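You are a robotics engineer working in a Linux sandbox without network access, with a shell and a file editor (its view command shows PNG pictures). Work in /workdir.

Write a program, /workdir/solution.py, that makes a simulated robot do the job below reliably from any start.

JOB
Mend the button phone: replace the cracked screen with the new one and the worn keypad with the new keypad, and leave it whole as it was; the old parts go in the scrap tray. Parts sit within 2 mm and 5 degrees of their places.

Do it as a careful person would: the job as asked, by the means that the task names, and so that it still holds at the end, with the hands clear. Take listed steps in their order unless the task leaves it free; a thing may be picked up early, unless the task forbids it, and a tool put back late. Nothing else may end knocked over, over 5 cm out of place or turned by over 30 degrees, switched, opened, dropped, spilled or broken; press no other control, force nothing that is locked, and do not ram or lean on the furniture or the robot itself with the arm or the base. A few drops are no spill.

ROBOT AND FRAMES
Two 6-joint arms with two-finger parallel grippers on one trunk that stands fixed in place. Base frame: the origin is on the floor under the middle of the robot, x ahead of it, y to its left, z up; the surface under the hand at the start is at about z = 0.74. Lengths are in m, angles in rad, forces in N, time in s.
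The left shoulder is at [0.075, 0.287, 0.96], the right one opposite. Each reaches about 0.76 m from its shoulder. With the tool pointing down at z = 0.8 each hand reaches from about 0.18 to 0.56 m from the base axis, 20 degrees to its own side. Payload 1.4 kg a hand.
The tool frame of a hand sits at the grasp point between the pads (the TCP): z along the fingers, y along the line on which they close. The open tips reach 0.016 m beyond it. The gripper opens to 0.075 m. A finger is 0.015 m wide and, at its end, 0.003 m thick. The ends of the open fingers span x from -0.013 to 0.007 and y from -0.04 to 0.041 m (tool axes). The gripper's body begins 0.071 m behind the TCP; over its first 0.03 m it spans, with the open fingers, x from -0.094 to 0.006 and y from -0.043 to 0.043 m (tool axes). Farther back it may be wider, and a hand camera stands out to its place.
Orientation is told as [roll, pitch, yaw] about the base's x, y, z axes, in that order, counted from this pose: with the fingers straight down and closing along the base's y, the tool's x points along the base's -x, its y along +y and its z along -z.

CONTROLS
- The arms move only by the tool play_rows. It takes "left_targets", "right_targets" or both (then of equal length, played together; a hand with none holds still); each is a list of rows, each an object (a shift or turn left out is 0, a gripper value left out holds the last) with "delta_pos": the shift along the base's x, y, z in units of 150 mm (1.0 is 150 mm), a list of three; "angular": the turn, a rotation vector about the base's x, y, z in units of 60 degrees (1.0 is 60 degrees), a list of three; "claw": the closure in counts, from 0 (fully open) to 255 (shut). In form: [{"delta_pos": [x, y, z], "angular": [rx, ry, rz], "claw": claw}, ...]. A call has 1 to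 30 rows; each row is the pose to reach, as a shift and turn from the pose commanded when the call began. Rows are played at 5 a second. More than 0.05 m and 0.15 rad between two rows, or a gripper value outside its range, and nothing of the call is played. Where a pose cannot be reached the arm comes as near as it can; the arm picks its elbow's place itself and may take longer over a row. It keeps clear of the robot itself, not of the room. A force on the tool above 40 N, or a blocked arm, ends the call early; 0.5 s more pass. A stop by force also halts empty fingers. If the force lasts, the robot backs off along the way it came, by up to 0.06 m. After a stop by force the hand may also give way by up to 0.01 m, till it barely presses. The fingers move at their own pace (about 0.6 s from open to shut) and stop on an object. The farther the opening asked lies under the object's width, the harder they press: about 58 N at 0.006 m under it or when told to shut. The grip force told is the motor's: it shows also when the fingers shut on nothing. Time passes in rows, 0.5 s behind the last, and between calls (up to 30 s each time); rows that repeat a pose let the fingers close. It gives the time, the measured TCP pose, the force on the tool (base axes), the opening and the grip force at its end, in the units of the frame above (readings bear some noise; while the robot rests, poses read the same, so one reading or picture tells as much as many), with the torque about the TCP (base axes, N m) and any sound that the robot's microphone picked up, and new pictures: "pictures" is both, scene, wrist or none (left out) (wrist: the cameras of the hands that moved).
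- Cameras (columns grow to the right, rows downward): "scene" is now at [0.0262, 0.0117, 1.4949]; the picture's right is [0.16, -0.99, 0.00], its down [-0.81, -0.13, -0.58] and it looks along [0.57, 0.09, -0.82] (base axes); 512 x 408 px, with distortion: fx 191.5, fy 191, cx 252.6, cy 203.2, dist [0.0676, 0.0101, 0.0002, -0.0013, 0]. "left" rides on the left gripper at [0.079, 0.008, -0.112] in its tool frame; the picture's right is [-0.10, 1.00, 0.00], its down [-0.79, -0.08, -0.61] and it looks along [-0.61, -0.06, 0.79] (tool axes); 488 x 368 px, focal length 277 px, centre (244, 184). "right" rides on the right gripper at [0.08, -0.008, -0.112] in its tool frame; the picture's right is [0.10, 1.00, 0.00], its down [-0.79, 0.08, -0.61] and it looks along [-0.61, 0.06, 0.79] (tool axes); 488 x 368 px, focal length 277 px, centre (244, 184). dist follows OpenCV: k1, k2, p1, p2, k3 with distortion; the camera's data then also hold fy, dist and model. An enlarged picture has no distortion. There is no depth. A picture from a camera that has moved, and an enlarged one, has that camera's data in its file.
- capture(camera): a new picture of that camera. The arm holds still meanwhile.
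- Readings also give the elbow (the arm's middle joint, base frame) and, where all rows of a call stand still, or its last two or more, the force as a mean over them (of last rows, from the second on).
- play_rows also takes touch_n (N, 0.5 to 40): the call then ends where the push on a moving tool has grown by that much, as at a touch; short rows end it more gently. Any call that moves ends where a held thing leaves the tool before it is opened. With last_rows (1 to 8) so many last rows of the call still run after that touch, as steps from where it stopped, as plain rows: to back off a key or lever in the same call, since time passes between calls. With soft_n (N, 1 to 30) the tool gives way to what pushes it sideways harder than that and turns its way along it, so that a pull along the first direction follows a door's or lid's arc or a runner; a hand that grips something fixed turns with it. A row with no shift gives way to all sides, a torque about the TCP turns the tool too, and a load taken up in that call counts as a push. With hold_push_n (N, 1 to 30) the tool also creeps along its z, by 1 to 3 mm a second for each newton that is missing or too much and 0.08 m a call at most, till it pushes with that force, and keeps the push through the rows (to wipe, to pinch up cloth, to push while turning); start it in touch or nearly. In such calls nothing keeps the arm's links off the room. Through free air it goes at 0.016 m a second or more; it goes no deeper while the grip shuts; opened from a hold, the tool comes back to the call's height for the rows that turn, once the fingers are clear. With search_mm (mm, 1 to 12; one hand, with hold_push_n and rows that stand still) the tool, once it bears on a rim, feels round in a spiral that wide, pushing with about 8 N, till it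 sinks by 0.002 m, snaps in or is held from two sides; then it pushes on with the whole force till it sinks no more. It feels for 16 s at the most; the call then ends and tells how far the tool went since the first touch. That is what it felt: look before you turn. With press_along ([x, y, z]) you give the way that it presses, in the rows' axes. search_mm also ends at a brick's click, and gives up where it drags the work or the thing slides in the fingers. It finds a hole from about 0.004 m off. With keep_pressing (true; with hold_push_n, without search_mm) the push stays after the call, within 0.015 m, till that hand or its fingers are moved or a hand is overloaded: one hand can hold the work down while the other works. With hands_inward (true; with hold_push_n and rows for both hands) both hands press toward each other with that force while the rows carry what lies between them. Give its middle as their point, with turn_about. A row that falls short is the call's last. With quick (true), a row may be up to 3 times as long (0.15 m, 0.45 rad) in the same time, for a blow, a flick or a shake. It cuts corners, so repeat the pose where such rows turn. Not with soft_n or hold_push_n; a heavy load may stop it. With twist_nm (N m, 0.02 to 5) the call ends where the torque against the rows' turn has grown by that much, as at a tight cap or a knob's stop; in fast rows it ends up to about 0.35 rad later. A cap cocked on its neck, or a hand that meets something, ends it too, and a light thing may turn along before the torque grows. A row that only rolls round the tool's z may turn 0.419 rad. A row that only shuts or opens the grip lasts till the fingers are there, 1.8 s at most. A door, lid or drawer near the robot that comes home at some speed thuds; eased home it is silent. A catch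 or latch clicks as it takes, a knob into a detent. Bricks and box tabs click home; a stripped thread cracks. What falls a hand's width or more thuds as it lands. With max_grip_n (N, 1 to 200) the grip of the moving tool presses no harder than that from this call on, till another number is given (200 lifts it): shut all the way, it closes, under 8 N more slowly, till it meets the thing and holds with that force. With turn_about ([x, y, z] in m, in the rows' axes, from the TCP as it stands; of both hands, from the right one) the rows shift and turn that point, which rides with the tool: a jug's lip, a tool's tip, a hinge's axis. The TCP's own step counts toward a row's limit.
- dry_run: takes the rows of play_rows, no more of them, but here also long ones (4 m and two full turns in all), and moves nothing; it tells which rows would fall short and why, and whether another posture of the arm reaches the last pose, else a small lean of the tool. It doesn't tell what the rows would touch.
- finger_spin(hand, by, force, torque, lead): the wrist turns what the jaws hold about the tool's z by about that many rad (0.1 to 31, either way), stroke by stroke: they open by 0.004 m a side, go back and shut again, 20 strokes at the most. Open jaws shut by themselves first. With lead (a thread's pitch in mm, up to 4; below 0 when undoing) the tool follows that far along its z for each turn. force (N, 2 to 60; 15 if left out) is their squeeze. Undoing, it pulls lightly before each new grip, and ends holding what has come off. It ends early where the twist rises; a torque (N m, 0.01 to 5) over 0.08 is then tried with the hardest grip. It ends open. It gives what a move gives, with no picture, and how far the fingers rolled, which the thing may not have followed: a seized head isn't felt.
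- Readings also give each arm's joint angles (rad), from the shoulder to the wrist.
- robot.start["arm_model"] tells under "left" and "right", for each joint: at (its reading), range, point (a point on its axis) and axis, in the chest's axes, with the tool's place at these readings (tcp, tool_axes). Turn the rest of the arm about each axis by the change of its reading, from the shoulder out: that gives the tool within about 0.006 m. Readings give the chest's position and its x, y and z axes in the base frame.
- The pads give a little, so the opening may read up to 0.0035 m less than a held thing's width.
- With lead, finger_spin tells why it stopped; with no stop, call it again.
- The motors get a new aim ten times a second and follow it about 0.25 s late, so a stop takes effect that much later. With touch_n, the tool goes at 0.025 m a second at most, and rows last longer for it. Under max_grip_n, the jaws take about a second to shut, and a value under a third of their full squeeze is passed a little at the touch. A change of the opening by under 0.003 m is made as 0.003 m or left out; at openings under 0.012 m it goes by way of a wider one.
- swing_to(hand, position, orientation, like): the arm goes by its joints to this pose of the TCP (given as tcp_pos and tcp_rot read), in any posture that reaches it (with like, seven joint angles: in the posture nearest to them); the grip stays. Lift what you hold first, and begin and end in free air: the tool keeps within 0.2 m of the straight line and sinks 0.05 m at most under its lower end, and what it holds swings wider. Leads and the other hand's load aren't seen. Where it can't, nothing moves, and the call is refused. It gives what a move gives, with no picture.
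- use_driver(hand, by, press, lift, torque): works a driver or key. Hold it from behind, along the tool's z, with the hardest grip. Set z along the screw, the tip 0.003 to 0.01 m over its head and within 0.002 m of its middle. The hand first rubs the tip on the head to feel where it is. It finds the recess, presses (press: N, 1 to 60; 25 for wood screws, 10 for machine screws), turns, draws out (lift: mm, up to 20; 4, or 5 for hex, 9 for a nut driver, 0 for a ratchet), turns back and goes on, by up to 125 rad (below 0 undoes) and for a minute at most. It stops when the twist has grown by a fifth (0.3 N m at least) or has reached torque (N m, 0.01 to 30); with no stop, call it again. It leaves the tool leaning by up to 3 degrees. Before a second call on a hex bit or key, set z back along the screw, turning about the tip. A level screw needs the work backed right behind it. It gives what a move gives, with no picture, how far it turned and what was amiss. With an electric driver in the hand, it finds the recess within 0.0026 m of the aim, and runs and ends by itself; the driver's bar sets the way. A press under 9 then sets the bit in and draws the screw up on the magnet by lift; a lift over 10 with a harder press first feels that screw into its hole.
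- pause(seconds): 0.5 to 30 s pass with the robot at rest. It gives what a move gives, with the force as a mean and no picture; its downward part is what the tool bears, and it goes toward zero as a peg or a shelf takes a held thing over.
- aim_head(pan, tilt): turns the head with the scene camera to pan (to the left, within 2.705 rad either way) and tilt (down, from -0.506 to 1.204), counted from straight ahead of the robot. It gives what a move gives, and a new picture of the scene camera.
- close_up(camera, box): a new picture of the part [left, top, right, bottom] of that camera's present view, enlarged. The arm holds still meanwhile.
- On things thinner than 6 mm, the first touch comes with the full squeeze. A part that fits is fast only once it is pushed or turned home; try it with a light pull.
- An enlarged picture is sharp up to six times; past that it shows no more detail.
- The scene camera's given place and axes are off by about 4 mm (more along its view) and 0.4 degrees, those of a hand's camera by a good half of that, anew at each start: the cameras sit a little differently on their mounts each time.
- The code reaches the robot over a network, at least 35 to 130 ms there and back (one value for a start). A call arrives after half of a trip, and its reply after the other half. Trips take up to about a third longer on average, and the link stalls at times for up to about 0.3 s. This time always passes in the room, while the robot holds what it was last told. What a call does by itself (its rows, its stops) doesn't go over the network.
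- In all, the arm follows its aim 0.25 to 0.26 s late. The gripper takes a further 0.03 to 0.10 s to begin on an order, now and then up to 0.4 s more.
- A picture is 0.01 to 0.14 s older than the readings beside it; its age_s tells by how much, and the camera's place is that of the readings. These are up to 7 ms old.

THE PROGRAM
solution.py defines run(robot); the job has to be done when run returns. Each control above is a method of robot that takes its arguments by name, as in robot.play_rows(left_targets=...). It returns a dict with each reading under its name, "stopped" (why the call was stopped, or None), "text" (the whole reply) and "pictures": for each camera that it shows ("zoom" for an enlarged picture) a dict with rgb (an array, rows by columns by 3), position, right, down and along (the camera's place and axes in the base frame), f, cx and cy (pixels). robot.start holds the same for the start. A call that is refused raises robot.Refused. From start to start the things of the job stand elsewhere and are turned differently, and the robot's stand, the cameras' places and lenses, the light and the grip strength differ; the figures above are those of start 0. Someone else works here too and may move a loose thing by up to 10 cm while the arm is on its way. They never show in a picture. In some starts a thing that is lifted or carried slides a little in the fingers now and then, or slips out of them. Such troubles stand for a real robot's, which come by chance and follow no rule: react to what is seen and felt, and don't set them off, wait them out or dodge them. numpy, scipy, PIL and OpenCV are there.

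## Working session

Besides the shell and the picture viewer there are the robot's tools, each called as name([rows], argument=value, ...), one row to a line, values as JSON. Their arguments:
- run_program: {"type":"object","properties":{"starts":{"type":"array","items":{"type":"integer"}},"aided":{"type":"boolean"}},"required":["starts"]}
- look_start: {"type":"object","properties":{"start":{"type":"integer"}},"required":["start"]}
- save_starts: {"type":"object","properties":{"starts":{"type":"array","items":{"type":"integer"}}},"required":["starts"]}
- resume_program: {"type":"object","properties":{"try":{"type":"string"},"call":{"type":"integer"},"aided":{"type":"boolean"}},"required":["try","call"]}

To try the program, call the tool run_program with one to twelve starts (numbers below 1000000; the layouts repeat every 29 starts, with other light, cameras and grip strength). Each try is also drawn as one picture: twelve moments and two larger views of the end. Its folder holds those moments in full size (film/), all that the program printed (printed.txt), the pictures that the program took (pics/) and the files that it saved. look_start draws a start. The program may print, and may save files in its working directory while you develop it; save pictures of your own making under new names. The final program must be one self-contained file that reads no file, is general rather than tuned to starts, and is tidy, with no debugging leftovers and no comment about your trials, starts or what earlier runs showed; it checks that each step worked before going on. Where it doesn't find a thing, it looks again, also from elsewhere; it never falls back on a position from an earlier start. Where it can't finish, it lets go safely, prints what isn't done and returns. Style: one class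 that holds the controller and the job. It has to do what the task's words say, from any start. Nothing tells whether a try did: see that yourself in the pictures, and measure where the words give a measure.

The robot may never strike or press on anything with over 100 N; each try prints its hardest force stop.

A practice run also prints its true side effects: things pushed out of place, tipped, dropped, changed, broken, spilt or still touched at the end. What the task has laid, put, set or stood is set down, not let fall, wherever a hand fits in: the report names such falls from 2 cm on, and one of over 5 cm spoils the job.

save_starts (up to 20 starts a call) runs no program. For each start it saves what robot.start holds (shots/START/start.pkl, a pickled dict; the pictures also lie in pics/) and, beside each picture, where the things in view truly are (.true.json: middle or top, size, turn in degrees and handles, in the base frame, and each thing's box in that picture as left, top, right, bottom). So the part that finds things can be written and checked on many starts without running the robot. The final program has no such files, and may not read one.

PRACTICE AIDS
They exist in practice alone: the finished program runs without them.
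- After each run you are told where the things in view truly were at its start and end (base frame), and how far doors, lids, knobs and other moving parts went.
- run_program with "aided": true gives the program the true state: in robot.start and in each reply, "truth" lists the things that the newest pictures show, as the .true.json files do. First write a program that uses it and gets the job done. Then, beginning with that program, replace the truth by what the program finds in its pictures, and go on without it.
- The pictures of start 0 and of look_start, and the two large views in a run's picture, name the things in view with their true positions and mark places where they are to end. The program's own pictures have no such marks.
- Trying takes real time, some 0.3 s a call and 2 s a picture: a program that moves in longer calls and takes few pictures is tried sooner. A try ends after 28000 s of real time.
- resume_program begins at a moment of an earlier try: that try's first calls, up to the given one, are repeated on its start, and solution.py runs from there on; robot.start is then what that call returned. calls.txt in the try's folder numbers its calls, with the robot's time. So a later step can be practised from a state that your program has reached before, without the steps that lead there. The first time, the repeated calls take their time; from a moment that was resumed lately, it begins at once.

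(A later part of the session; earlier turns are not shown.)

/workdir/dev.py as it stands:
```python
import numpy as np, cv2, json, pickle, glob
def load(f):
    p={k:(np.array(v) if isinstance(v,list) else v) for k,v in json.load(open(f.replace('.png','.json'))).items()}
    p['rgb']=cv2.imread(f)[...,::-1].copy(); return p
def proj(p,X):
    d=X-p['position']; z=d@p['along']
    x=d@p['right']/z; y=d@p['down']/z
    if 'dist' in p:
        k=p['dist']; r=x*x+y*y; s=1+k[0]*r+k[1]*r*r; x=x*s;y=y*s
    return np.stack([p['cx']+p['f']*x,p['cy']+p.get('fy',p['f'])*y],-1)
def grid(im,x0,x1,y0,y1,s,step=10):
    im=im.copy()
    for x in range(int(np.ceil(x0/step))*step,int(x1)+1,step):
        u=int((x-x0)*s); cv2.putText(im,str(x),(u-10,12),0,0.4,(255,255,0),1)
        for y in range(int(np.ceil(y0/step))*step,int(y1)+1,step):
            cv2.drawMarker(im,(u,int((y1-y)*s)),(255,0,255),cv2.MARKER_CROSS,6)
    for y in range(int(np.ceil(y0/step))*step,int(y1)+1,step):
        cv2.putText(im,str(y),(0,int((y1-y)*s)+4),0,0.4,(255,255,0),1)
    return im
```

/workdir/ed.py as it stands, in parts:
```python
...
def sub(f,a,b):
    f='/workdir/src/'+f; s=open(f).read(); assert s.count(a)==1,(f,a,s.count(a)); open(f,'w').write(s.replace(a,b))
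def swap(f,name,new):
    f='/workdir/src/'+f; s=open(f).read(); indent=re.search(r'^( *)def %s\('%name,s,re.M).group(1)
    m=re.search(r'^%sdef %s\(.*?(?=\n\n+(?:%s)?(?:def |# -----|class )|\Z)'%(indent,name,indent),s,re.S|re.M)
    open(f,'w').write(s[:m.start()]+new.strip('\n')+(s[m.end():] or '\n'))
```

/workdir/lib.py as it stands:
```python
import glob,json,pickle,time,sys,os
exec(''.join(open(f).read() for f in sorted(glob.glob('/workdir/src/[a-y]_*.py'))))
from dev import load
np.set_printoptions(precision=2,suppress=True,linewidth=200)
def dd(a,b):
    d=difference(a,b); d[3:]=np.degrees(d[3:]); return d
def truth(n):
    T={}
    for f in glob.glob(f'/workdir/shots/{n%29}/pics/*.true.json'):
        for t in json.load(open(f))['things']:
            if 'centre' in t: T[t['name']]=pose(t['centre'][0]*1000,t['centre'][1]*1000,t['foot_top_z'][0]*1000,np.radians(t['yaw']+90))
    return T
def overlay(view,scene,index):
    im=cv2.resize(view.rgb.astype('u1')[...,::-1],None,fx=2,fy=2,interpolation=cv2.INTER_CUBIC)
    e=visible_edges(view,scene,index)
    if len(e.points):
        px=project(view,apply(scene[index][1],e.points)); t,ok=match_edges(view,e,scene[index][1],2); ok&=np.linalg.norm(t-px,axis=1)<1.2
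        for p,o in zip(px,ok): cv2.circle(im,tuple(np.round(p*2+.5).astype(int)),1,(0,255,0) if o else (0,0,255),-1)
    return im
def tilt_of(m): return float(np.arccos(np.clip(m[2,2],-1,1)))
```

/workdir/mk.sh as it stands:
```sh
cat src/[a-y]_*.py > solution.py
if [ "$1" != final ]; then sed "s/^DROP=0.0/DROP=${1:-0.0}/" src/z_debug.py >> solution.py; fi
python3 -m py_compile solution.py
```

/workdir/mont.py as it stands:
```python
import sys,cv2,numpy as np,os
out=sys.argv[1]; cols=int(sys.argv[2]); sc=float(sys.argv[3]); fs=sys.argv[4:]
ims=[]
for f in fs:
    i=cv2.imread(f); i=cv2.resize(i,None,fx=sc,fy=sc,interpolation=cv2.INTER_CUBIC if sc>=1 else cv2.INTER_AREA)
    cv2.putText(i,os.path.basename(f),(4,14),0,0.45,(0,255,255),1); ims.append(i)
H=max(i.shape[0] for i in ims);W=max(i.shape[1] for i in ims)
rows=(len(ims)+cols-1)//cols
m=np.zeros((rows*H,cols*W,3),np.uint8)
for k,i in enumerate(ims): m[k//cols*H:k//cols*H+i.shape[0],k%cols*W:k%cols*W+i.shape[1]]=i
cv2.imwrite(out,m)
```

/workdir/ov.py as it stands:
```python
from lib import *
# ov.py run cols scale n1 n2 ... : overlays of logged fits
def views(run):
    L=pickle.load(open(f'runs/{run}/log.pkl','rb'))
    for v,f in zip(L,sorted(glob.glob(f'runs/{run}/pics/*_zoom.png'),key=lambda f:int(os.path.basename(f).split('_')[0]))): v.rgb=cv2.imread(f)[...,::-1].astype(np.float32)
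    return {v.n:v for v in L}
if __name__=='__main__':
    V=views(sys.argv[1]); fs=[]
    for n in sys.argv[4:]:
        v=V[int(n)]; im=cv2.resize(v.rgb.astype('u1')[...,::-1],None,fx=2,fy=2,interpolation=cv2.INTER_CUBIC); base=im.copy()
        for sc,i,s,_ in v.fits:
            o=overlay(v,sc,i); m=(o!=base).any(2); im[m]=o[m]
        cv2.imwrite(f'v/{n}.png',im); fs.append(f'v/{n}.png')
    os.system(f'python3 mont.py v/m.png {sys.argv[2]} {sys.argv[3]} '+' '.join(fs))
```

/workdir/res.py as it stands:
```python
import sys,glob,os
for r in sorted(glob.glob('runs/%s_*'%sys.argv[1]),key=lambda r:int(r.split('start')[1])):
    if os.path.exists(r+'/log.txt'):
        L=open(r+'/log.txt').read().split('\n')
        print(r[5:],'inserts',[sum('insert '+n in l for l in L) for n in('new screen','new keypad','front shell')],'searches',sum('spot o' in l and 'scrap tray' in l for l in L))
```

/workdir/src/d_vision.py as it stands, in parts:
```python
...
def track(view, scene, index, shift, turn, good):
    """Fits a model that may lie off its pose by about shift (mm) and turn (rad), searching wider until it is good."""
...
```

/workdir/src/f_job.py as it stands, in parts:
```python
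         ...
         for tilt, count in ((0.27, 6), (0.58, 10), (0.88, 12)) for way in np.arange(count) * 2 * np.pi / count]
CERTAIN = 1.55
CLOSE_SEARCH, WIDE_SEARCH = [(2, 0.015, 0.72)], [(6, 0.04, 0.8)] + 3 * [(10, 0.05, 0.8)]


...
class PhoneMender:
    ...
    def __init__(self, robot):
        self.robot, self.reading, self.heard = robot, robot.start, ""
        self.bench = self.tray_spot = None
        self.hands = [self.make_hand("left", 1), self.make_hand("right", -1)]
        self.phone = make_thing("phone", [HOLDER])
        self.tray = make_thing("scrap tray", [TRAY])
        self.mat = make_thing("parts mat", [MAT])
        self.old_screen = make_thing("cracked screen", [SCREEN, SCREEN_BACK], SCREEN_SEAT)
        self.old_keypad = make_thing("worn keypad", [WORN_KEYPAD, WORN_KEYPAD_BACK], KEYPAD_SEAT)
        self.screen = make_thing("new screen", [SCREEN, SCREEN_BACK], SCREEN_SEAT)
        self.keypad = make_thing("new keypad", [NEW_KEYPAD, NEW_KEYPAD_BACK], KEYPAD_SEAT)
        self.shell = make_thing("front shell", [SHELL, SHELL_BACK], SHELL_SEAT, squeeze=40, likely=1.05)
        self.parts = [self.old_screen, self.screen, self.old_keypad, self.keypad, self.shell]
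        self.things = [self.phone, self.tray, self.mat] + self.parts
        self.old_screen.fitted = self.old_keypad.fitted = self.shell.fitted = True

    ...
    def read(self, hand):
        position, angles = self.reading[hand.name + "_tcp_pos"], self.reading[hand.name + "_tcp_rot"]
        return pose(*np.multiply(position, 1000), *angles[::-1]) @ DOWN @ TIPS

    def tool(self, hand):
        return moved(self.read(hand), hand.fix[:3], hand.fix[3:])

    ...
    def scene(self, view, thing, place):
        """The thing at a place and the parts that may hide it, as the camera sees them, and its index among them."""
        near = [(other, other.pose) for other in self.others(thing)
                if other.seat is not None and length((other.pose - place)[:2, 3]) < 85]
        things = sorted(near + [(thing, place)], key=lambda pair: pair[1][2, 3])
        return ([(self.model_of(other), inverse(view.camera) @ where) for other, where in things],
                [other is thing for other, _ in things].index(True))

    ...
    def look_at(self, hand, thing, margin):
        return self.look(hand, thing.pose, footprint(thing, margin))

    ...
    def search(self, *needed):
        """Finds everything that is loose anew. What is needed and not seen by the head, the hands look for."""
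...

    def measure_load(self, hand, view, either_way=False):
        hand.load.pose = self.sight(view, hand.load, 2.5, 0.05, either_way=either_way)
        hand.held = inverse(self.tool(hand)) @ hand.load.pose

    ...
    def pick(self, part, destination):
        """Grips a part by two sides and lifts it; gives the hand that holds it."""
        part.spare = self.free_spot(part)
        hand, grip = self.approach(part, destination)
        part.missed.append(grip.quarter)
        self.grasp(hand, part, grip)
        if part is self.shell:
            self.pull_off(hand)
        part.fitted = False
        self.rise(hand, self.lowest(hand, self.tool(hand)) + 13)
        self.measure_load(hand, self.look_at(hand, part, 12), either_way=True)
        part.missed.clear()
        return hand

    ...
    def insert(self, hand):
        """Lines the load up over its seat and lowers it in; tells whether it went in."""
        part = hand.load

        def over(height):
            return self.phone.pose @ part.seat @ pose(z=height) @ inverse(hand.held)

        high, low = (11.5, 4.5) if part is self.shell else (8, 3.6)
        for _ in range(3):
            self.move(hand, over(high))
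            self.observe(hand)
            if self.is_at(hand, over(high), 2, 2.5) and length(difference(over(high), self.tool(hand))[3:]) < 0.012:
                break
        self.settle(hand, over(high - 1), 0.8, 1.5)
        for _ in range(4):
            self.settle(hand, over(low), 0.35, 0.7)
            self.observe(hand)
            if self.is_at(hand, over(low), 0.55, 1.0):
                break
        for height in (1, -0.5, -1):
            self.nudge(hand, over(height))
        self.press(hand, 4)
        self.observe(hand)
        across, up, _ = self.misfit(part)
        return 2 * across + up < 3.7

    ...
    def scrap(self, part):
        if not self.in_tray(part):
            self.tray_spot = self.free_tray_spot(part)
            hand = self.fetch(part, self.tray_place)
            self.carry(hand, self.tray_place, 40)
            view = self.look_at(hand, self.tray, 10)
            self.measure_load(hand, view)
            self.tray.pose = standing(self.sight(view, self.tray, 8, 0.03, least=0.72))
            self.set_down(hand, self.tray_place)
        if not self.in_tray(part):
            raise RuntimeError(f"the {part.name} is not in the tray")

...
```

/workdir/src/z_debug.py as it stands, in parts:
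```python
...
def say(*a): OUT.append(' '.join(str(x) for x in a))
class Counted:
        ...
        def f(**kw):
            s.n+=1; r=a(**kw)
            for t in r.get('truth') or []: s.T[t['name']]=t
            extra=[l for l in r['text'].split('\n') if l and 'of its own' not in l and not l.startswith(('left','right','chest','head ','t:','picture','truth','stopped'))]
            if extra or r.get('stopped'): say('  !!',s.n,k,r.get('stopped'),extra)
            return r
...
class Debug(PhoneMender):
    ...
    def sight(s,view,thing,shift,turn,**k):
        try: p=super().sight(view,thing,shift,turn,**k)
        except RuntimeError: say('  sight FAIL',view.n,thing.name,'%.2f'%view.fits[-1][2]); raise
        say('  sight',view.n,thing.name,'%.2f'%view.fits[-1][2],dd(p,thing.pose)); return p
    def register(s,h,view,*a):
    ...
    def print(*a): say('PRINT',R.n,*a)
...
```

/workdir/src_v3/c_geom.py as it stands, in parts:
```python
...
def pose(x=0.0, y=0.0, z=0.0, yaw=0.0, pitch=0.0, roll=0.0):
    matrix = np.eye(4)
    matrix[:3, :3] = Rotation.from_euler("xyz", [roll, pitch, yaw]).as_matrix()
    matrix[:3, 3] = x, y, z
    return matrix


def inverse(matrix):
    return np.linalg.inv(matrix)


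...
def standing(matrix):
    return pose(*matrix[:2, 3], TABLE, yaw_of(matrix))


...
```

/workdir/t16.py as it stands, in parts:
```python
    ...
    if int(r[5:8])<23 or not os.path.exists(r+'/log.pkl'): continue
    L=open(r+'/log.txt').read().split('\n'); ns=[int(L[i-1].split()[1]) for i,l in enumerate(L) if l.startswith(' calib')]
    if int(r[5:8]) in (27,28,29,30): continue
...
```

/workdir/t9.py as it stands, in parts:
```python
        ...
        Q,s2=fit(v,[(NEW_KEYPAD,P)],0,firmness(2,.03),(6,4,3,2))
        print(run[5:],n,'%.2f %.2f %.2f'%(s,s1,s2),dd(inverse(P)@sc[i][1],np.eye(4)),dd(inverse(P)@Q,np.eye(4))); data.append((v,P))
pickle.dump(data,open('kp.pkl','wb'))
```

View /workdir/v/m.png

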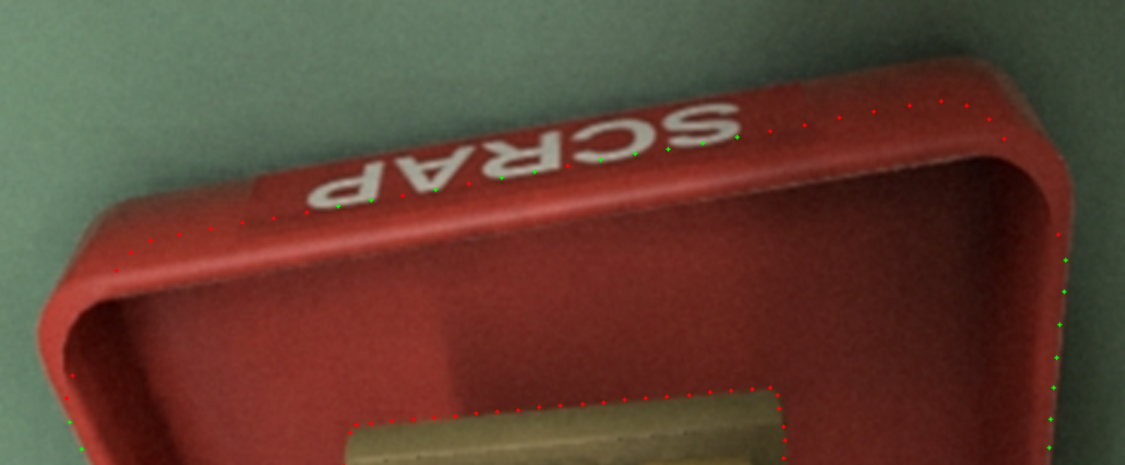

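```bash
cd /workdir && cat > t21.py <<'E'
from lib import *
from ov import views
if not os.path.exists('tray.pkl'):
    S=[]
    for r in sorted(glob.glob('runs/0*')):
        if int(r[5:8])<25 or int(r[5:8]) in (27,28,29) or not os.path.exists(r+'/log.pkl'): continue
        ns=[int(l.replace('FAIL ','').split()[1]) for l in open(r+'/log.txt') if 'sight' in l and 'scrap tray' in l]
        V=views(r[5:])
        for n in ns: v=V[n]; v.truth=None; v.rgb=v.rgb.astype('u1'); v.run=r[5:]; S.append(v)
    pickle.dump(S,open('tray.pkl','wb'))
S=pickle.load(open('tray.pkl','rb')); R=[]
for v in S:
    v.rgb=v.rgb.astype('f4'); sc,i,s,prior=v.fits[-1]; P=sc[i][1]; sc=list(sc); sc[i]=(sc[i][0],prior)
    p,s2=track(v,sc,i,8,0.03,0.94)
    rgb=v.rgb; v.rgb=cv2.morphologyEx(rgb,cv2.MORPH_OPEN,np.ones((7,7))); p3,s3=track(v,sc,i,8,0.03,0.72)
    R.append((s,s2,s3))
    if min(s,s2,s3)<0.85: print(v.run,v.n,'%.2f %.2f %.2f'%(s,s2,s3),dd(v.camera@p,v.camera@P)[:3],dd(v.camera@p3,v.camera@P)[:3])
print(len(R),np.mean(R,0),np.min(R,0))
E
python3 t21.py
```

```text
025_start24 95 0.74 0.88 0.77 [11.62  1.1  -4.74] [ 1.63  0.86 -2.31]
025_start25 117 0.92 0.89 0.80 [-0.03 -0.03  0.19] [ 1.02  0.67 -1.75]
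025_start29 114 0.86 0.95 0.81 [ 2.43 -0.11 -0.43] [ 0.11  0.08 -0.13]
025_start30 110 0.78 0.78 0.79 [ 0.03 -0.    0.09] [-0.12  0.15 -0.02]
026_start32 151 0.75 0.90 0.74 [ 1.82  1.79 -0.92] [-0.13  0.14  0.09]
026_start34 209 0.76 0.94 0.79 [ 0.19  1.52 -0.46] [ 0.19  0.2  -0.28]
030_start19 92 0.26 0.26 0.66 [0. 0. 0.] [ 1.45  0.39 -3.07]
032_start41 105 0.86 0.93 0.81 [1.51 0.04 0.25] [-0.19  0.5   0.73]
032_start44 61 0.91 0.91 0.83 [0. 0. 0.] [-0.66 -1.25  0.49]
032_start44 95 0.79 0.88 0.84 [ 0.28  1.31 -0.52] [ 0.07 -0.07 -0.11]
032_start45 96 0.83 0.91 0.85 [ 0.23  1.52 -0.58] [ 0.15  0.48 -0.36]
032_start47 67 0.91 0.91 0.85 [ 2.17  0.84 -0.79] [-1.92 -1.09  0.51]
032_start48 107 0.90 0.90 0.80 [0. 0. 0.] [0.23 0.25 0.94]
032_start49 109 0.84 0.89 0.88 [-1.69 -0.06  0.34] [-1.59  0.01  0.01]
032_start66 89 0.88 0.88 0.80 [0. 0. 0.] [-0.16 -1.24  0.34]
033_start50 142 0.74 0.91 0.90 [10.83  0.81 -4.1 ] [ 0.94  1.16 -3.51]
033_start51 162 0.74 0.87 0.84 [-2.79 -0.59  0.7 ] [-2.62 -0.34  0.43]
033_start53 120 1.00 1.00 0.74 [0. 0. 0.] [-1.59  0.78 -1.04]
033_start53 149 0.74 0.89 0.80 [ 1.14  1.13 -4.8 ] [ 1.    1.67 -4.  ]
033_start55 161 0.68 0.68 0.90 [0. 0. 0.] [-4.21  1.31 -1.85]
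033_start57 363 0.90 0.90 0.69 [0. 0. 0.] [-12.47  -1.33   4.68]
62 [0.9  0.93 0.88] [0.26 0.26 0.66]
```

```bash
cd /workdir && python3 - <<'E'
from ed import *
swap('f_job.py','sight','''
    def sight(self, view, thing, shift, turn, good=0.72, yaws=(0,)):
        """The pose of a thing in a picture, where it is known within about shift and turn of one of these yaws."""
        placed, score = max((track(view, *self.scene(view, thing, thing.pose @ pose(yaw=yaw)), shift, turn, good)
                             for yaw in yaws), key=lambda found: found[1])
        if score < 0.5:
            raise RuntimeError(f"the {thing.name} is not where it was")
        return view.camera @ placed
''')
swap('f_job.py','measure_load','''
    def measure_load(self, hand, view, **options):
        hand.load.pose = self.sight(view, hand.load, 2.5, 0.05, **options)
        hand.held = inverse(self.tool(hand)) @ hand.load.pose
''')
s=open('src/f_job.py').read(); print(s.count('either_way=True')); open('src/f_job.py','w').write(s.replace('either_way=True','**EITHER_WAY'))
sub('f_job.py',"CERTAIN = 1.55\n",'CERTAIN = 1.55\nEITHER_WAY = {"good": 1, "yaws": (0, np.pi)}\n')
sub('f_job.py',"""            view = self.look_at(hand, self.tray, 10)
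            self.measure_load(hand, view)
            self.tray.pose = standing(self.sight(view, self.tray, 8, 0.03, least=0.72))
""","""            self.tray.pose = standing(self.sight(self.look_at(hand, self.tray, 10), self.tray, 8, 0.03, good=0.95))
""")
sub('f_job.py','''        """Lines the load up over its seat and lowers it in; tells whether it went in."""
''','''        """Lines the load up over its seat and lowers it in; tells whether it went in.

        It aims a little short, since the soft wrist yields outward as the load touches."""
''')
sub('f_job.py',"return self.phone.pose @ part.seat @ pose(z=height) @ inverse(hand.held)","return self.phone.pose @ part.seat @ pose(-0.45, 0.15 * hand.side, height) @ inverse(hand.held)")
sub('z_debug.py',"""        try: p=super().sight(view,thing,shift,turn,**k)
""","""        n=len(view.fits)
        try: p=super().sight(view,thing,shift,turn,**k)
""")
sub('z_debug.py',"say('  sight',view.n,thing.name,'%.2f'%view.fits[-1][2],dd(p,thing.pose))","say('  sight',view.n,thing.name,' '.join('%.2f'%f[2] for f in view.fits[n:]),dd(p,thing.pose))")
E
bash mk.sh && python3 tplan.py 2>&1 | tail -3
```

```text
3
[1.27 1.54] 0.0 0.0 []
[0.45 1.53] 0.07375 0.0 [array([ 0.5 , -0.65], dtype=float32)]
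['r 0.24 [336  57]', 'l 0.54 [511 166]', 'l 0.36 [443 167]', 'r 0.36 [496 -32]', 'r 0.18 [444 -32]', 'r 0.24 [470 -32]']
```

run_program(starts=[54,60,61,62,63,64,65,67,68,69], aided=true)

```text
start 54: the program ran to its end; ended at 387 s after 324 calls; force stops 0; side effects: none; picture: runs/034_start54/film.png
truly, at the start (base frame, m): new screen middle [0.529, -0.192, 0.756], turned -81.0 degrees; new keypad middle [0.446, -0.205, 0.757], turned -81.0 degrees; front shell middle [0.47, -0.03, 0.77], turned -90.0 degrees; cracked screen middle [0.496, -0.03, 0.769], turned -90.0 degrees; worn keypad middle [0.444, -0.03, 0.77], turned -90.0 degrees; mend scrap top [0.475, 0.17, 0.744], turned -90.0 degrees; press plate middle [0.445, -0.442, 0.756], turned -90.0 degrees; press base middle [0.445, -0.65, 0.767], turned -90.0 degrees; scrap tray middle [0.475, 0.17, 0.752], turned -90.0 degrees; thumb nut middle [0.547, -0.48, 0.747], turned 0.0 degrees; thumb nut middle [0.547, -0.535, 0.747], turned 0.0 degrees; thumb nut middle [0.547, -0.425, 0.747], turned 0.0 degrees; thumb nut middle [0.547, -0.37, 0.747], turned 0.0 degrees; small parts mat middle [0.488, -0.198, 0.746], turned -81.0 degrees
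truly, at the end (base frame, m): new screen middle [0.496, -0.03, 0.769], turned -90.0 degrees; new keypad middle [0.444, -0.03, 0.77], turned -90.0 degrees; front shell middle [0.47, -0.03, 0.77], turned -90.0 degrees; cracked screen middle [0.515, 0.172, 0.747], turned -104.0 degrees; worn keypad middle [0.445, 0.173, 0.748], turned -106.0 degrees; mend scrap top [0.476, 0.172, 0.744], turned -90.0 degrees; press plate middle [0.445, -0.442, 0.756], turned -90.0 degrees; thumb nut middle [0.547, -0.425, 0.747], turned 0.0 degrees; thumb nut middle [0.547, -0.37, 0.747], turned 0.0 degrees; thumb nut middle [0.547, -0.48, 0.747], turned 0.0 degrees; small parts mat middle [0.488, -0.198, 0.746], turned -81.0 degrees; press base middle [0.445, -0.65, 0.767], turned -90.0 degrees; scrap tray middle [0.476, 0.172, 0.752], turned -90.0 degrees; thumb nut middle [0.547, -0.535, 0.747], turned 0.0 degrees
324 The phone is mended.

start 60: the program ran to its end; ended at 504 s after 354 calls; force stops 0; side effects: none; picture: runs/034_start60/film.png
truly, at the start (base frame, m): new screen middle [0.522, -0.204, 0.756], turned -88.0 degrees; new keypad middle [0.438, -0.206, 0.757], turned -88.0 degrees; front shell middle [0.47, -0.03, 0.77], turned -90.0 degrees; cracked screen middle [0.496, -0.03, 0.769], turned -90.0 degrees; worn keypad middle [0.444, -0.03, 0.77], turned -90.0 degrees; mend scrap top [0.475, 0.17, 0.744], turned -90.0 degrees; small parts mat middle [0.48, -0.205, 0.746], turned -88.0 degrees; scrap tray middle [0.475, 0.17, 0.752], turned -90.0 degrees; thumb nut middle [0.547, -0.37, 0.747], turned 0.0 degrees; press plate middle [0.445, -0.442, 0.756], turned -90.0 degrees; thumb nut middle [0.547, -0.425, 0.747], turned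 0.0 degrees; thumb nut middle [0.547, -0.48, 0.747], turned 0.0 degrees
truly, at the end (base frame, m): new screen middle [0.496, -0.03, 0.769], turned -90.0 degrees; new keypad middle [0.444, -0.03, 0.77], turned -90.0 degrees; front shell middle [0.47, -0.03, 0.77], turned -90.0 degrees; cracked screen middle [0.514, 0.169, 0.747], turned -106.0 degrees; worn keypad middle [0.441, 0.171, 0.748], turned -110.0 degrees; mend scrap top [0.475, 0.17, 0.744], turned -90.0 degrees; press plate middle [0.445, -0.442, 0.756], turned -90.0 degrees; thumb nut middle [0.547, -0.425, 0.747], turned 0.0 degrees; thumb nut middle [0.547, -0.37, 0.747], turned 0.0 degrees; thumb nut middle [0.547, -0.48, 0.747], turned 0.0 degrees; small parts mat middle [0.48, -0.205, 0.746], turned -88.0 degrees; press base middle [0.445, -0.65, 0.767], turned -90.0 degrees; thumb nut middle [0.547, -0.535, 0.747], turned 0.0 degrees; scrap tray middle [0.475, 0.17, 0.752], turned -90.0 degrees
354 The phone is mended.

start 61: the program ran to its end; ended at 336 s after 281 calls; force stops 0; side effects: none; picture: runs/034_start61/film.png
truly, at the start (base frame, m): new screen middle [0.55, -0.328, 0.756], turned -110.0 degrees; new keypad middle [0.471, -0.298, 0.757], turned -110.0 degrees; front shell middle [0.47, -0.13, 0.77], turned -90.0 degrees; cracked screen middle [0.496, -0.13, 0.769], turned -90.0 degrees; worn keypad middle [0.444, -0.13, 0.77], turned -90.0 degrees; mend scrap top [0.475, 0.07, 0.744], turned -90.0 degrees; scrap tray middle [0.475, 0.07, 0.752], turned -90.0 degrees; press plate middle [0.445, -0.542, 0.756], turned -90.0 degrees; press base middle [0.445, -0.75, 0.767], turned -90.0 degrees; thumb nut middle [0.547, -0.525, 0.747], turned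 0.0 degrees; thumb nut middle [0.547, -0.47, 0.747], turned 0.0 degrees; thumb nut middle [0.547, -0.58, 0.747], turned 0.0 degrees; thumb nut middle [0.547, -0.635, 0.747], turned 0.0 degrees
truly, at the end (base frame, m): new screen middle [0.496, -0.13, 0.769], turned -90.0 degrees; new keypad middle [0.444, -0.13, 0.77], turned -90.0 degrees; front shell middle [0.47, -0.13, 0.77], turned -90.0 degrees; cracked screen middle [0.513, 0.075, 0.747], turned -50.0 degrees; worn keypad middle [0.442, 0.072, 0.748], turned -45.0 degrees; mend scrap top [0.475, 0.07, 0.744], turned -90.0 degrees; press plate middle [0.445, -0.542, 0.756], turned -90.0 degrees; small parts mat middle [0.511, -0.313, 0.746], turned -110.0 degrees; thumb nut middle [0.547, -0.47, 0.747], turned 0.0 degrees; thumb nut middle [0.547, -0.525, 0.747], turned 0.0 degrees; thumb nut middle [0.547, -0.58, 0.747], turned 0.0 degrees
281 The phone is mended.

start 62: the program ran to its end; ended at 380 s after 329 calls; force stops 0; side effects: none; picture: runs/034_start62/film.png
truly, at the start (base frame, m): new screen middle [0.539, -0.315, 0.756], turned -80.0 degrees; new keypad middle [0.456, -0.329, 0.757], turned -80.0 degrees; front shell middle [0.47, -0.13, 0.77], turned -90.0 degrees; cracked screen middle [0.496, -0.13, 0.769], turned -90.0 degrees; worn keypad middle [0.444, -0.13, 0.77], turned -90.0 degrees; mend scrap top [0.475, 0.07, 0.744], turned -90.0 degrees; scrap tray middle [0.475, 0.07, 0.752], turned -90.0 degrees; small parts mat middle [0.498, -0.322, 0.746], turned -80.0 degrees; press plate middle [0.445, -0.542, 0.756], turned -90.0 degrees; thumb nut middle [0.547, -0.47, 0.747], turned 0.0 degrees
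truly, at the end (base frame, m): new screen middle [0.496, -0.13, 0.769], turned -90.0 degrees; new keypad middle [0.444, -0.13, 0.77], turned -90.0 degrees; front shell middle [0.47, -0.13, 0.77], turned -90.0 degrees; cracked screen middle [0.512, 0.075, 0.747], turned -50.0 degrees; worn keypad middle [0.441, 0.071, 0.748], turned -46.0 degrees; mend scrap top [0.475, 0.07, 0.744], turned -90.0 degrees; press plate middle [0.445, -0.542, 0.756], turned -90.0 degrees; small parts mat middle [0.498, -0.322, 0.746], turned -80.0 degrees; thumb nut middle [0.547, -0.47, 0.747], turned 0.0 degrees; thumb nut middle [0.547, -0.525, 0.747], turned 0.0 degrees; thumb nut middle [0.547, -0.58, 0.747], turned 0.0 degrees; scrap tray middle [0.475, 0.07, 0.752], turned -90.0 degrees
329 The phone is mended.

start 63: the program ran to its end; ended at 425 s after 351 calls; force stops 0; side effects: none; picture: runs/034_start63/film.png
truly, at the start (base frame, m): new screen middle [0.484, -0.294, 0.756], turned -115.0 degrees; new keypad middle [0.408, -0.258, 0.757], turned -115.0 degrees; front shell middle [0.47, -0.13, 0.77], turned -90.0 degrees; cracked screen middle [0.496, -0.13, 0.769], turned -90.0 degrees; worn keypad middle [0.444, -0.13, 0.77], turned -90.0 degrees; mend scrap top [0.475, 0.07, 0.744], turned -90.0 degrees; small parts mat middle [0.446, -0.276, 0.746], turned -115.0 degrees; scrap tray middle [0.475, 0.07, 0.752], turned -90.0 degrees; thumb nut middle [0.547, -0.47, 0.747], turned 0.0 degrees; press plate middle [0.445, -0.542, 0.756], turned -90.0 degrees; thumb nut middle [0.547, -0.525, 0.747], turned 0.0 degrees
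truly, at the end (base frame, m): new screen middle [0.496, -0.13, 0.769], turned -90.0 degrees; new keypad middle [0.444, -0.13, 0.77], turned -90.0 degrees; front shell middle [0.47, -0.13, 0.77], turned -90.0 degrees; cracked screen middle [0.512, 0.072, 0.747], turned -51.0 degrees; worn keypad middle [0.441, 0.07, 0.748], turned -46.0 degrees; mend scrap top [0.475, 0.07, 0.744], turned -90.0 degrees; small parts mat middle [0.446, -0.276, 0.746], turned -115.0 degrees; press plate middle [0.445, -0.542, 0.756], turned -90.0 degrees; thumb nut middle [0.547, -0.47, 0.747], turned 0.0 degrees; thumb nut middle [0.547, -0.525, 0.747], turned 0.0 degrees; thumb nut middle [0.547, -0.58, 0.747], turned 0.0 degrees
215 the new keypad slipped out of the fingers; 351 The phone is mended.

start 64: the program ran to its end; ended at 408 s after 335 calls; force stops 0; side effects: none; picture: runs/034_start64/film.png
truly, at the start (base frame, m): new screen middle [0.392, -0.159, 0.756], turned -62.0 degrees; new keypad middle [0.318, -0.198, 0.757], turned -62.0 degrees; front shell middle [0.47, -0.03, 0.77], turned -90.0 degrees; cracked screen middle [0.496, -0.03, 0.769], turned -90.0 degrees; worn keypad middle [0.444, -0.03, 0.77], turned -90.0 degrees; small parts mat middle [0.355, -0.178, 0.746], turned -62.0 degrees; press plate middle [0.445, -0.442, 0.756], turned -90.0 degrees; thumb nut middle [0.547, -0.37, 0.747], turned 0.0 degrees; scrap tray middle [0.475, 0.17, 0.752], turned -90.0 degrees; thumb nut middle [0.547, -0.425, 0.747], turned 0.0 degrees; thumb nut middle [0.547, -0.48, 0.747], turned 0.0 degrees; thumb nut middle [0.547, -0.535, 0.747], turned 0.0 degrees; leaflet middle [0.673, 0.066, 0.873], turned -89.0 degrees
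truly, at the end (base frame, m): new screen middle [0.496, -0.03, 0.769], turned -90.0 degrees; new keypad middle [0.444, -0.03, 0.77], turned -90.0 degrees; front shell middle [0.47, -0.03, 0.77], turned -90.0 degrees; cracked screen middle [0.514, 0.168, 0.747], turned -106.0 degrees; worn keypad middle [0.444, 0.17, 0.748], turned -109.0 degrees; mend scrap top [0.475, 0.17, 0.744], turned -90.0 degrees; press plate middle [0.445, -0.442, 0.756], turned -90.0 degrees; small parts mat middle [0.355, -0.178, 0.746], turned -62.0 degrees; thumb nut middle [0.547, -0.37, 0.747], turned 0.0 degrees; thumb nut middle [0.547, -0.425, 0.747], turned 0.0 degrees; thumb nut middle [0.547, -0.48, 0.747], turned 0.0 degrees; press base middle [0.445, -0.65, 0.767], turned -90.0 degrees; thumb nut middle [0.547, -0.535, 0.747], turned 0.0 degrees; scrap tray middle [0.475, 0.17, 0.752], turned -90.0 degrees
335 The phone is mended.

start 65: the program ran to its end; ended at 386 s after 331 calls; force stops 0; side effects: none; picture: runs/034_start65/film.png
truly, at the start (base frame, m): new screen middle [0.544, -0.28, 0.756], turned -105.0 degrees; new keypad middle [0.463, -0.259, 0.757], turned -105.0 degrees; front shell middle [0.47, -0.08, 0.77], turned -90.0 degrees; cracked screen middle [0.496, -0.08, 0.769], turned -90.0 degrees; worn keypad middle [0.444, -0.08, 0.77], turned -90.0 degrees; mend scrap top [0.475, 0.12, 0.744], turned -90.0 degrees; scrap tray middle [0.475, 0.12, 0.752], turned -90.0 degrees; small parts mat middle [0.504, -0.269, 0.746], turned -105.0 degrees; press plate middle [0.445, -0.492, 0.756], turned -90.0 degrees; thumb nut middle [0.547, -0.42, 0.747], turned 0.0 degrees
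truly, at the end (base frame, m): new screen middle [0.496, -0.08, 0.769], turned -90.0 degrees; new keypad middle [0.444, -0.08, 0.77], turned -90.0 degrees; front shell middle [0.47, -0.08, 0.77], turned -90.0 degrees; cracked screen middle [0.516, 0.118, 0.747], turned -111.0 degrees; worn keypad middle [0.45, 0.118, 0.748], turned -114.0 degrees; mend scrap top [0.475, 0.12, 0.744], turned -90.0 degrees; press plate middle [0.445, -0.492, 0.756], turned -90.0 degrees; small parts mat middle [0.504, -0.269, 0.746], turned -105.0 degrees; thumb nut middle [0.547, -0.42, 0.747], turned 0.0 degrees; thumb nut middle [0.547, -0.475, 0.747], turned 0.0 degrees; thumb nut middle [0.547, -0.53, 0.747], turned 0.0 degrees; press base middle [0.445, -0.7, 0.767], turned -90.0 degrees; scrap tray middle [0.475, 0.12, 0.752], turned -90.0 degrees
331 The phone is mended.

start 67: the program ran to its end; ended at 404 s after 329 calls; force stops 0; side effects: none; picture: runs/034_start67/film.png
truly, at the start (base frame, m): new screen middle [0.412, -0.21, 0.756], turned -93.0 degrees; new keypad middle [0.328, -0.206, 0.757], turned -93.0 degrees; front shell middle [0.47, -0.08, 0.77], turned -90.0 degrees; cracked screen middle [0.496, -0.08, 0.769], turned -90.0 degrees; worn keypad middle [0.444, -0.08, 0.77], turned -90.0 degrees; mend scrap top [0.475, 0.12, 0.744], turned -90.0 degrees; small parts mat middle [0.37, -0.208, 0.746], turned -93.0 degrees; scrap tray middle [0.475, 0.12, 0.752], turned -90.0 degrees; press plate middle [0.445, -0.492, 0.756], turned -90.0 degrees; thumb nut middle [0.547, -0.42, 0.747], turned 0.0 degrees; thumb nut middle [0.547, -0.475, 0.747], turned 0.0 degrees
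truly, at the end (base frame, m): new screen middle [0.496, -0.08, 0.769], turned -90.0 degrees; new keypad middle [0.444, -0.08, 0.77], turned -90.0 degrees; front shell middle [0.47, -0.08, 0.77], turned -90.0 degrees; cracked screen middle [0.516, 0.119, 0.747], turned -111.0 degrees; worn keypad middle [0.449, 0.128, 0.748], turned -43.0 degrees; mend scrap top [0.475, 0.12, 0.744], turned -90.0 degrees; press plate middle [0.445, -0.492, 0.756], turned -90.0 degrees; small parts mat middle [0.37, -0.208, 0.746], turned -93.0 degrees; thumb nut middle [0.547, -0.42, 0.747], turned 0.0 degrees; thumb nut middle [0.547, -0.475, 0.747], turned 0.0 degrees; thumb nut middle [0.547, -0.53, 0.747], turned 0.0 degrees; thumb nut middle [0.547, -0.585, 0.747], turned 0.0 degrees; press base middle [0.445, -0.7, 0.767], turned -90.0 degrees; scrap tray middle [0.475, 0.12, 0.752], turned -90.0 degrees
329 The phone is mended.

start 68: the program ran to its end; ended at 406 s after 324 calls; force stops 0; side effects: none; picture: runs/034_start68/film.png
truly, at the start (base frame, m): new screen middle [0.484, -0.174, 0.756], turned -99.0 degrees; new keypad middle [0.401, -0.161, 0.757], turned -99.0 degrees; front shell middle [0.52, 0.02, 0.77], turned -90.0 degrees; cracked screen middle [0.546, 0.02, 0.769], turned -90.0 degrees; worn keypad middle [0.494, 0.02, 0.77], turned -90.0 degrees; mend scrap top [0.525, 0.22, 0.744], turned -90.0 degrees; scrap tray middle [0.525, 0.22, 0.752], turned -90.0 degrees; press plate middle [0.495, -0.392, 0.756], turned -90.0 degrees; press base middle [0.495, -0.6, 0.767], turned -90.0 degrees; small parts mat middle [0.443, -0.168, 0.746], turned -99.0 degrees; thumb nut middle [0.597, -0.485, 0.747], turned 0.0 degrees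; thumb nut middle [0.597, -0.43, 0.747], turned 0.0 degrees; thumb nut middle [0.597, -0.375, 0.747], turned 0.0 degrees; thumb nut middle [0.597, -0.32, 0.747], turned 0.0 degrees
truly, at the end (base frame, m): new screen middle [0.546, 0.02, 0.769], turned -90.0 degrees; new keypad middle [0.494, 0.02, 0.77], turned -90.0 degrees; front shell middle [0.52, 0.02, 0.77], turned -90.0 degrees; cracked screen middle [0.566, 0.22, 0.747], turned -99.0 degrees; worn keypad middle [0.492, 0.222, 0.748], turned -100.0 degrees; mend scrap top [0.525, 0.221, 0.744], turned -90.0 degrees; press plate middle [0.495, -0.392, 0.756], turned -90.0 degrees; small parts mat middle [0.443, -0.168, 0.746], turned -99.0 degrees; press base middle [0.495, -0.6, 0.767], turned -90.0 degrees; scrap tray middle [0.525, 0.221, 0.752], turned -90.0 degrees; thumb nut middle [0.597, -0.375, 0.747], turned 0.0 degrees; thumb nut middle [0.597, -0.43, 0.747], turned 0.0 degrees; thumb nut middle [0.597, -0.32, 0.747], turned 0.0 degrees; thumb nut middle [0.597, -0.485, 0.747], turned 0.0 degrees
324 The phone is mended.

start 69: the program ran to its end; ended at 484 s after 368 calls; force stops 0; side effects: none; picture: runs/034_start69/film.png
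truly, at the start (base frame, m): new screen middle [0.477, -0.161, 0.756], turned -78.0 degrees; new keypad middle [0.394, -0.177, 0.757], turned -78.0 degrees; front shell middle [0.52, 0.02, 0.77], turned -90.0 degrees; cracked screen middle [0.546, 0.02, 0.769], turned -90.0 degrees; worn keypad middle [0.494, 0.02, 0.77], turned -90.0 degrees; mend scrap top [0.525, 0.22, 0.744], turned -90.0 degrees; small parts mat middle [0.436, -0.169, 0.746], turned -78.0 degrees; scrap tray middle [0.525, 0.22, 0.752], turned -90.0 degrees; press plate middle [0.495, -0.392, 0.756], turned -90.0 degrees; thumb nut middle [0.597, -0.32, 0.747], turned 0.0 degrees; thumb nut middle [0.597, -0.375, 0.747], turned 0.0 degrees; leaflet middle [0.734, 0.096, 0.873], turned -93.0 degrees
truly, at the end (base frame, m): new screen middle [0.546, 0.02, 0.769], turned -90.0 degrees; new keypad middle [0.494, 0.02, 0.77], turned -90.0 degrees; front shell middle [0.52, 0.02, 0.77], turned -90.0 degrees; cracked screen middle [0.565, 0.219, 0.747], turned -97.0 degrees; worn keypad middle [0.496, 0.221, 0.748], turned -99.0 degrees; mend scrap top [0.525, 0.22, 0.744], turned -90.0 degrees; press plate middle [0.495, -0.392, 0.756], turned -90.0 degrees; small parts mat middle [0.436, -0.169, 0.746], turned -78.0 degrees; press base middle [0.495, -0.6, 0.767], turned -90.0 degrees; scrap tray middle [0.525, 0.22, 0.752], turned -90.0 degrees; thumb nut middle [0.597, -0.375, 0.747], turned 0.0 degrees; thumb nut middle [0.597, -0.43, 0.747], turned 0.0 degrees; thumb nut middle [0.597, -0.32, 0.747], turned 0.0 degrees; thumb nut middle [0.597, -0.485, 0.747], turned 0.0 degrees
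43 the front shell slipped out of the fingers; 114 the fingers missed the cracked screen; 368 The phone is mended.
```

```bash
cd /workdir && python3 res.py 034 | awk '{printf "%s%s%s ",$3,$4,$5}'; cat > audit.py <<'E'
import glob,re,sys,collections
import numpy as np
D=collections.defaultdict(list)
for r in sorted(glob.glob('runs/0*')):
    if not int(sys.argv[1])<=int(r[5:8])<=int(sys.argv[-1]): continue
    try: L=open(r+'/log.txt').read().split('\n')
    except: continue
    t=r[6:8]+'/'+r.split('start')[1]; seen=set()
    for i,l in enumerate(L):
        m=re.match(r'  sight (\d+) ([a-z ]+) ([\d. ]+) \[(.*)\]',l)
        if m:
            sc=list(map(float,m[3].split())); D['sight '+m[2]].append((sc[0] if m[2]=='phone' else max(sc),t+':'+m[1]))
            if m[2]!='phone' and len(sc)==2: D['halfturn margin '+m[2]].append((round(sc[0]-sc[1],2),t+':'+m[1]))
        m=re.match(r'  spot (o?)(\d+) ([a-z ]+) True \[(.*?)\]',l)
        if m and (m[3] not in('worn keypad','cracked screen')): D['spot %s %s'%(m[1],m[3])].append((max(map(float,m[4].split(','))),t+':'+m[2]))
        m=re.match(r' MISFIT (\d+) sits (.*?) \[(.*?)\]',l)
        if m and 'sight' in L[i-1] and m[2] in L[i-1]:
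            for k,x in zip(('across','up','top'),m[3].split()): D['-sits %s'%k].append((-float(x),t+':'+m[1]))
        m=re.match(r' calib \w+ (\S+)',l)
        if m: D['calib'].append((float(m[1]),t))
    f=[(max(abs(float(x)) for x in re.search(r'\[([^\[]*,.*?)\]',l)[1].split(',')),l.split()[0]+l.split()[2]) for l in open(r+'/trace.txt') if ',' in l and not re.search('pull_off|press',l)]
    D['-force'].append((-max(f)[0],t+':'+max(f)[1]))
for k in sorted(D): v=sorted(D[k]); print(k,len(v),'med',v[len(v)//2][0],' '.join('%.2f@%s'%x for x in v[:3]))
E
echo; python3 audit.py 32 34; grep -n -B12 "PRINT 114" runs/034_start69/log.txt | cut -c1-150
```

```text
[1,1,1] [1,1,1] [1,1,1] [2,1,1] [1,1,1] [1,1,1] [1,1,1] [1,2,1] [1,1,1] [1,1,1] 
-force 30 med -4.5 -8.80@33/57:204lay_down -7.90@33/55:43lay_down -7.80@33/52:142nudge
-sits across 96 med -0.4 -1.10@34/69:315 -0.80@32/41:206 -0.80@34/63:289
-sits top 96 med -0.3 -0.70@32/42:246 -0.70@34/63:289 -0.70@34/67:275
-sits up 96 med -0.2 -0.60@32/42:246 -0.60@32/48:422 -0.60@34/63:289
calib 50 med 0.88 0.81@32/42 0.81@33/51 0.81@34/60
halfturn margin cracked screen 10 med 0.16 0.14@34/61:61 0.15@34/64:85 0.16@34/60:70
halfturn margin front shell 21 med 0.24 0.16@34/68:37 0.16@34/69:334 0.17@34/68:281
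halfturn margin new keypad 11 med 0.41 0.33@34/64:219 0.39@34/62:237 0.40@34/68:227
halfturn margin new screen 10 med 0.16 0.15@34/61:134 0.15@34/64:154 0.15@34/67:160
halfturn margin worn keypad 10 med 0.35 0.27@34/62:103 0.32@34/63:118 0.32@34/65:118
sight cracked screen 69 med 0.93 0.72@32/41:66 0.72@33/52:84 0.72@33/56:69
sight front shell 378 med 0.95 0.67@32/41:301 0.68@32/44:289 0.68@32/46:286
sight new keypad 381 med 0.8 0.35@32/41:223 0.37@32/49:212 0.39@32/42:196
sight new screen 418 med 0.98 0.68@32/41:151 0.73@32/43:164 0.76@33/53:195
sight phone 1145 med 0.94 0.63@32/48:495 0.65@34/69:363 0.66@34/68:319
sight scrap tray 56 med 0.93 0.74@33/50:142 0.74@33/51:162 0.74@33/53:149
sight worn keypad 63 med 0.7 0.53@33/58:195 0.54@33/50:138 0.55@33/57:322
spot  front shell 73 med 1.69 1.41@34/60:271 1.52@33/59:420 1.53@32/43:43
spot  new keypad 42 med 1.75 1.45@33/53:265 1.47@34/69:251 1.50@33/55:331
spot  new screen 46 med 1.89 1.78@33/59:426 1.82@32/47:124 1.83@32/45:116
spot o front shell 68 med 1.73 1.14@33/51:52 1.38@33/57:66 1.48@33/50:38
spot o new keypad 93 med 1.73 1.64@33/52:317 1.64@34/61:115 1.65@33/51:178
spot o new screen 88 med 1.88 1.60@33/55:235 1.62@33/53:205 1.73@33/50:185
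spot o parts mat 127 med 1.89 1.57@32/47:86 1.59@32/47:8 1.61@34/61:281
spot o phone 30 med 1.69 1.63@34/62:5 1.65@33/51:5 1.65@34/63:5
spot o scrap tray 127 med 1.66 1.26@32/48:124 1.40@34/68:324 1.41@32/43:389
34-  settle [-0.7 -0.7 -0.9 -0.3 -0.1 -0.4] 8 [-2.3  1.1 -3.0  0.1  0.1 -0.0]
35-  sight 67 phone 0.92 [-0.0 -0.2  0.3  0.0 -0.1 -0.0]
36-  settle [-2.2  1.3 -3.3  0.1  0.1 -0.0] 8 [-0.8  1.0 -3.2  0.1 -0.3  0.1]
37-  sight 76 phone 0.92 [ 0.1 -0.4  0.1 -0.0  0.0  0.0]
38-  settle [-0.9  1.5 -3.3  0.1 -0.3  0.1] 8 [-2.8  1.6 -4.2  0.2 -0.1  0.0]
39-  sight 85 phone 0.92 [-0.6 -0.1  0.3  0.1 -0.1 -0.0]
40-  settle [-2.5  0.9 -3.7  0.1  0.1 -0.1] 8 [-0.2 -0.5  0.6 -0.3 -0.0 -0.1]
41-  sight 98 phone 0.91 [ 0.5  0.7 -0.3 -0.1  0.0  0.0]
42-  settle [-0.7 -1.2  0.9 -0.3 -0.1 -0.1] 3 [ 0.1 -0.0  0.3 -0.0 -0.4  0.0]
43-  sight 102 phone 0.91 [-0.0  0.3 -0.2  0.0 -0.0 -0.0]
44-  settle [-1.2  1.0 -2.5  0.0  0.1 -0.1] 4 [ 0.1  0.1  0.5 -0.2 -0.1 -0.1]
45-  sight 111 phone 0.92 [ 0.5  0.4 -0.1 -0.1  0.0  0.0]
46:PRINT 114 Mishap: the fingers missed the cracked screen
```

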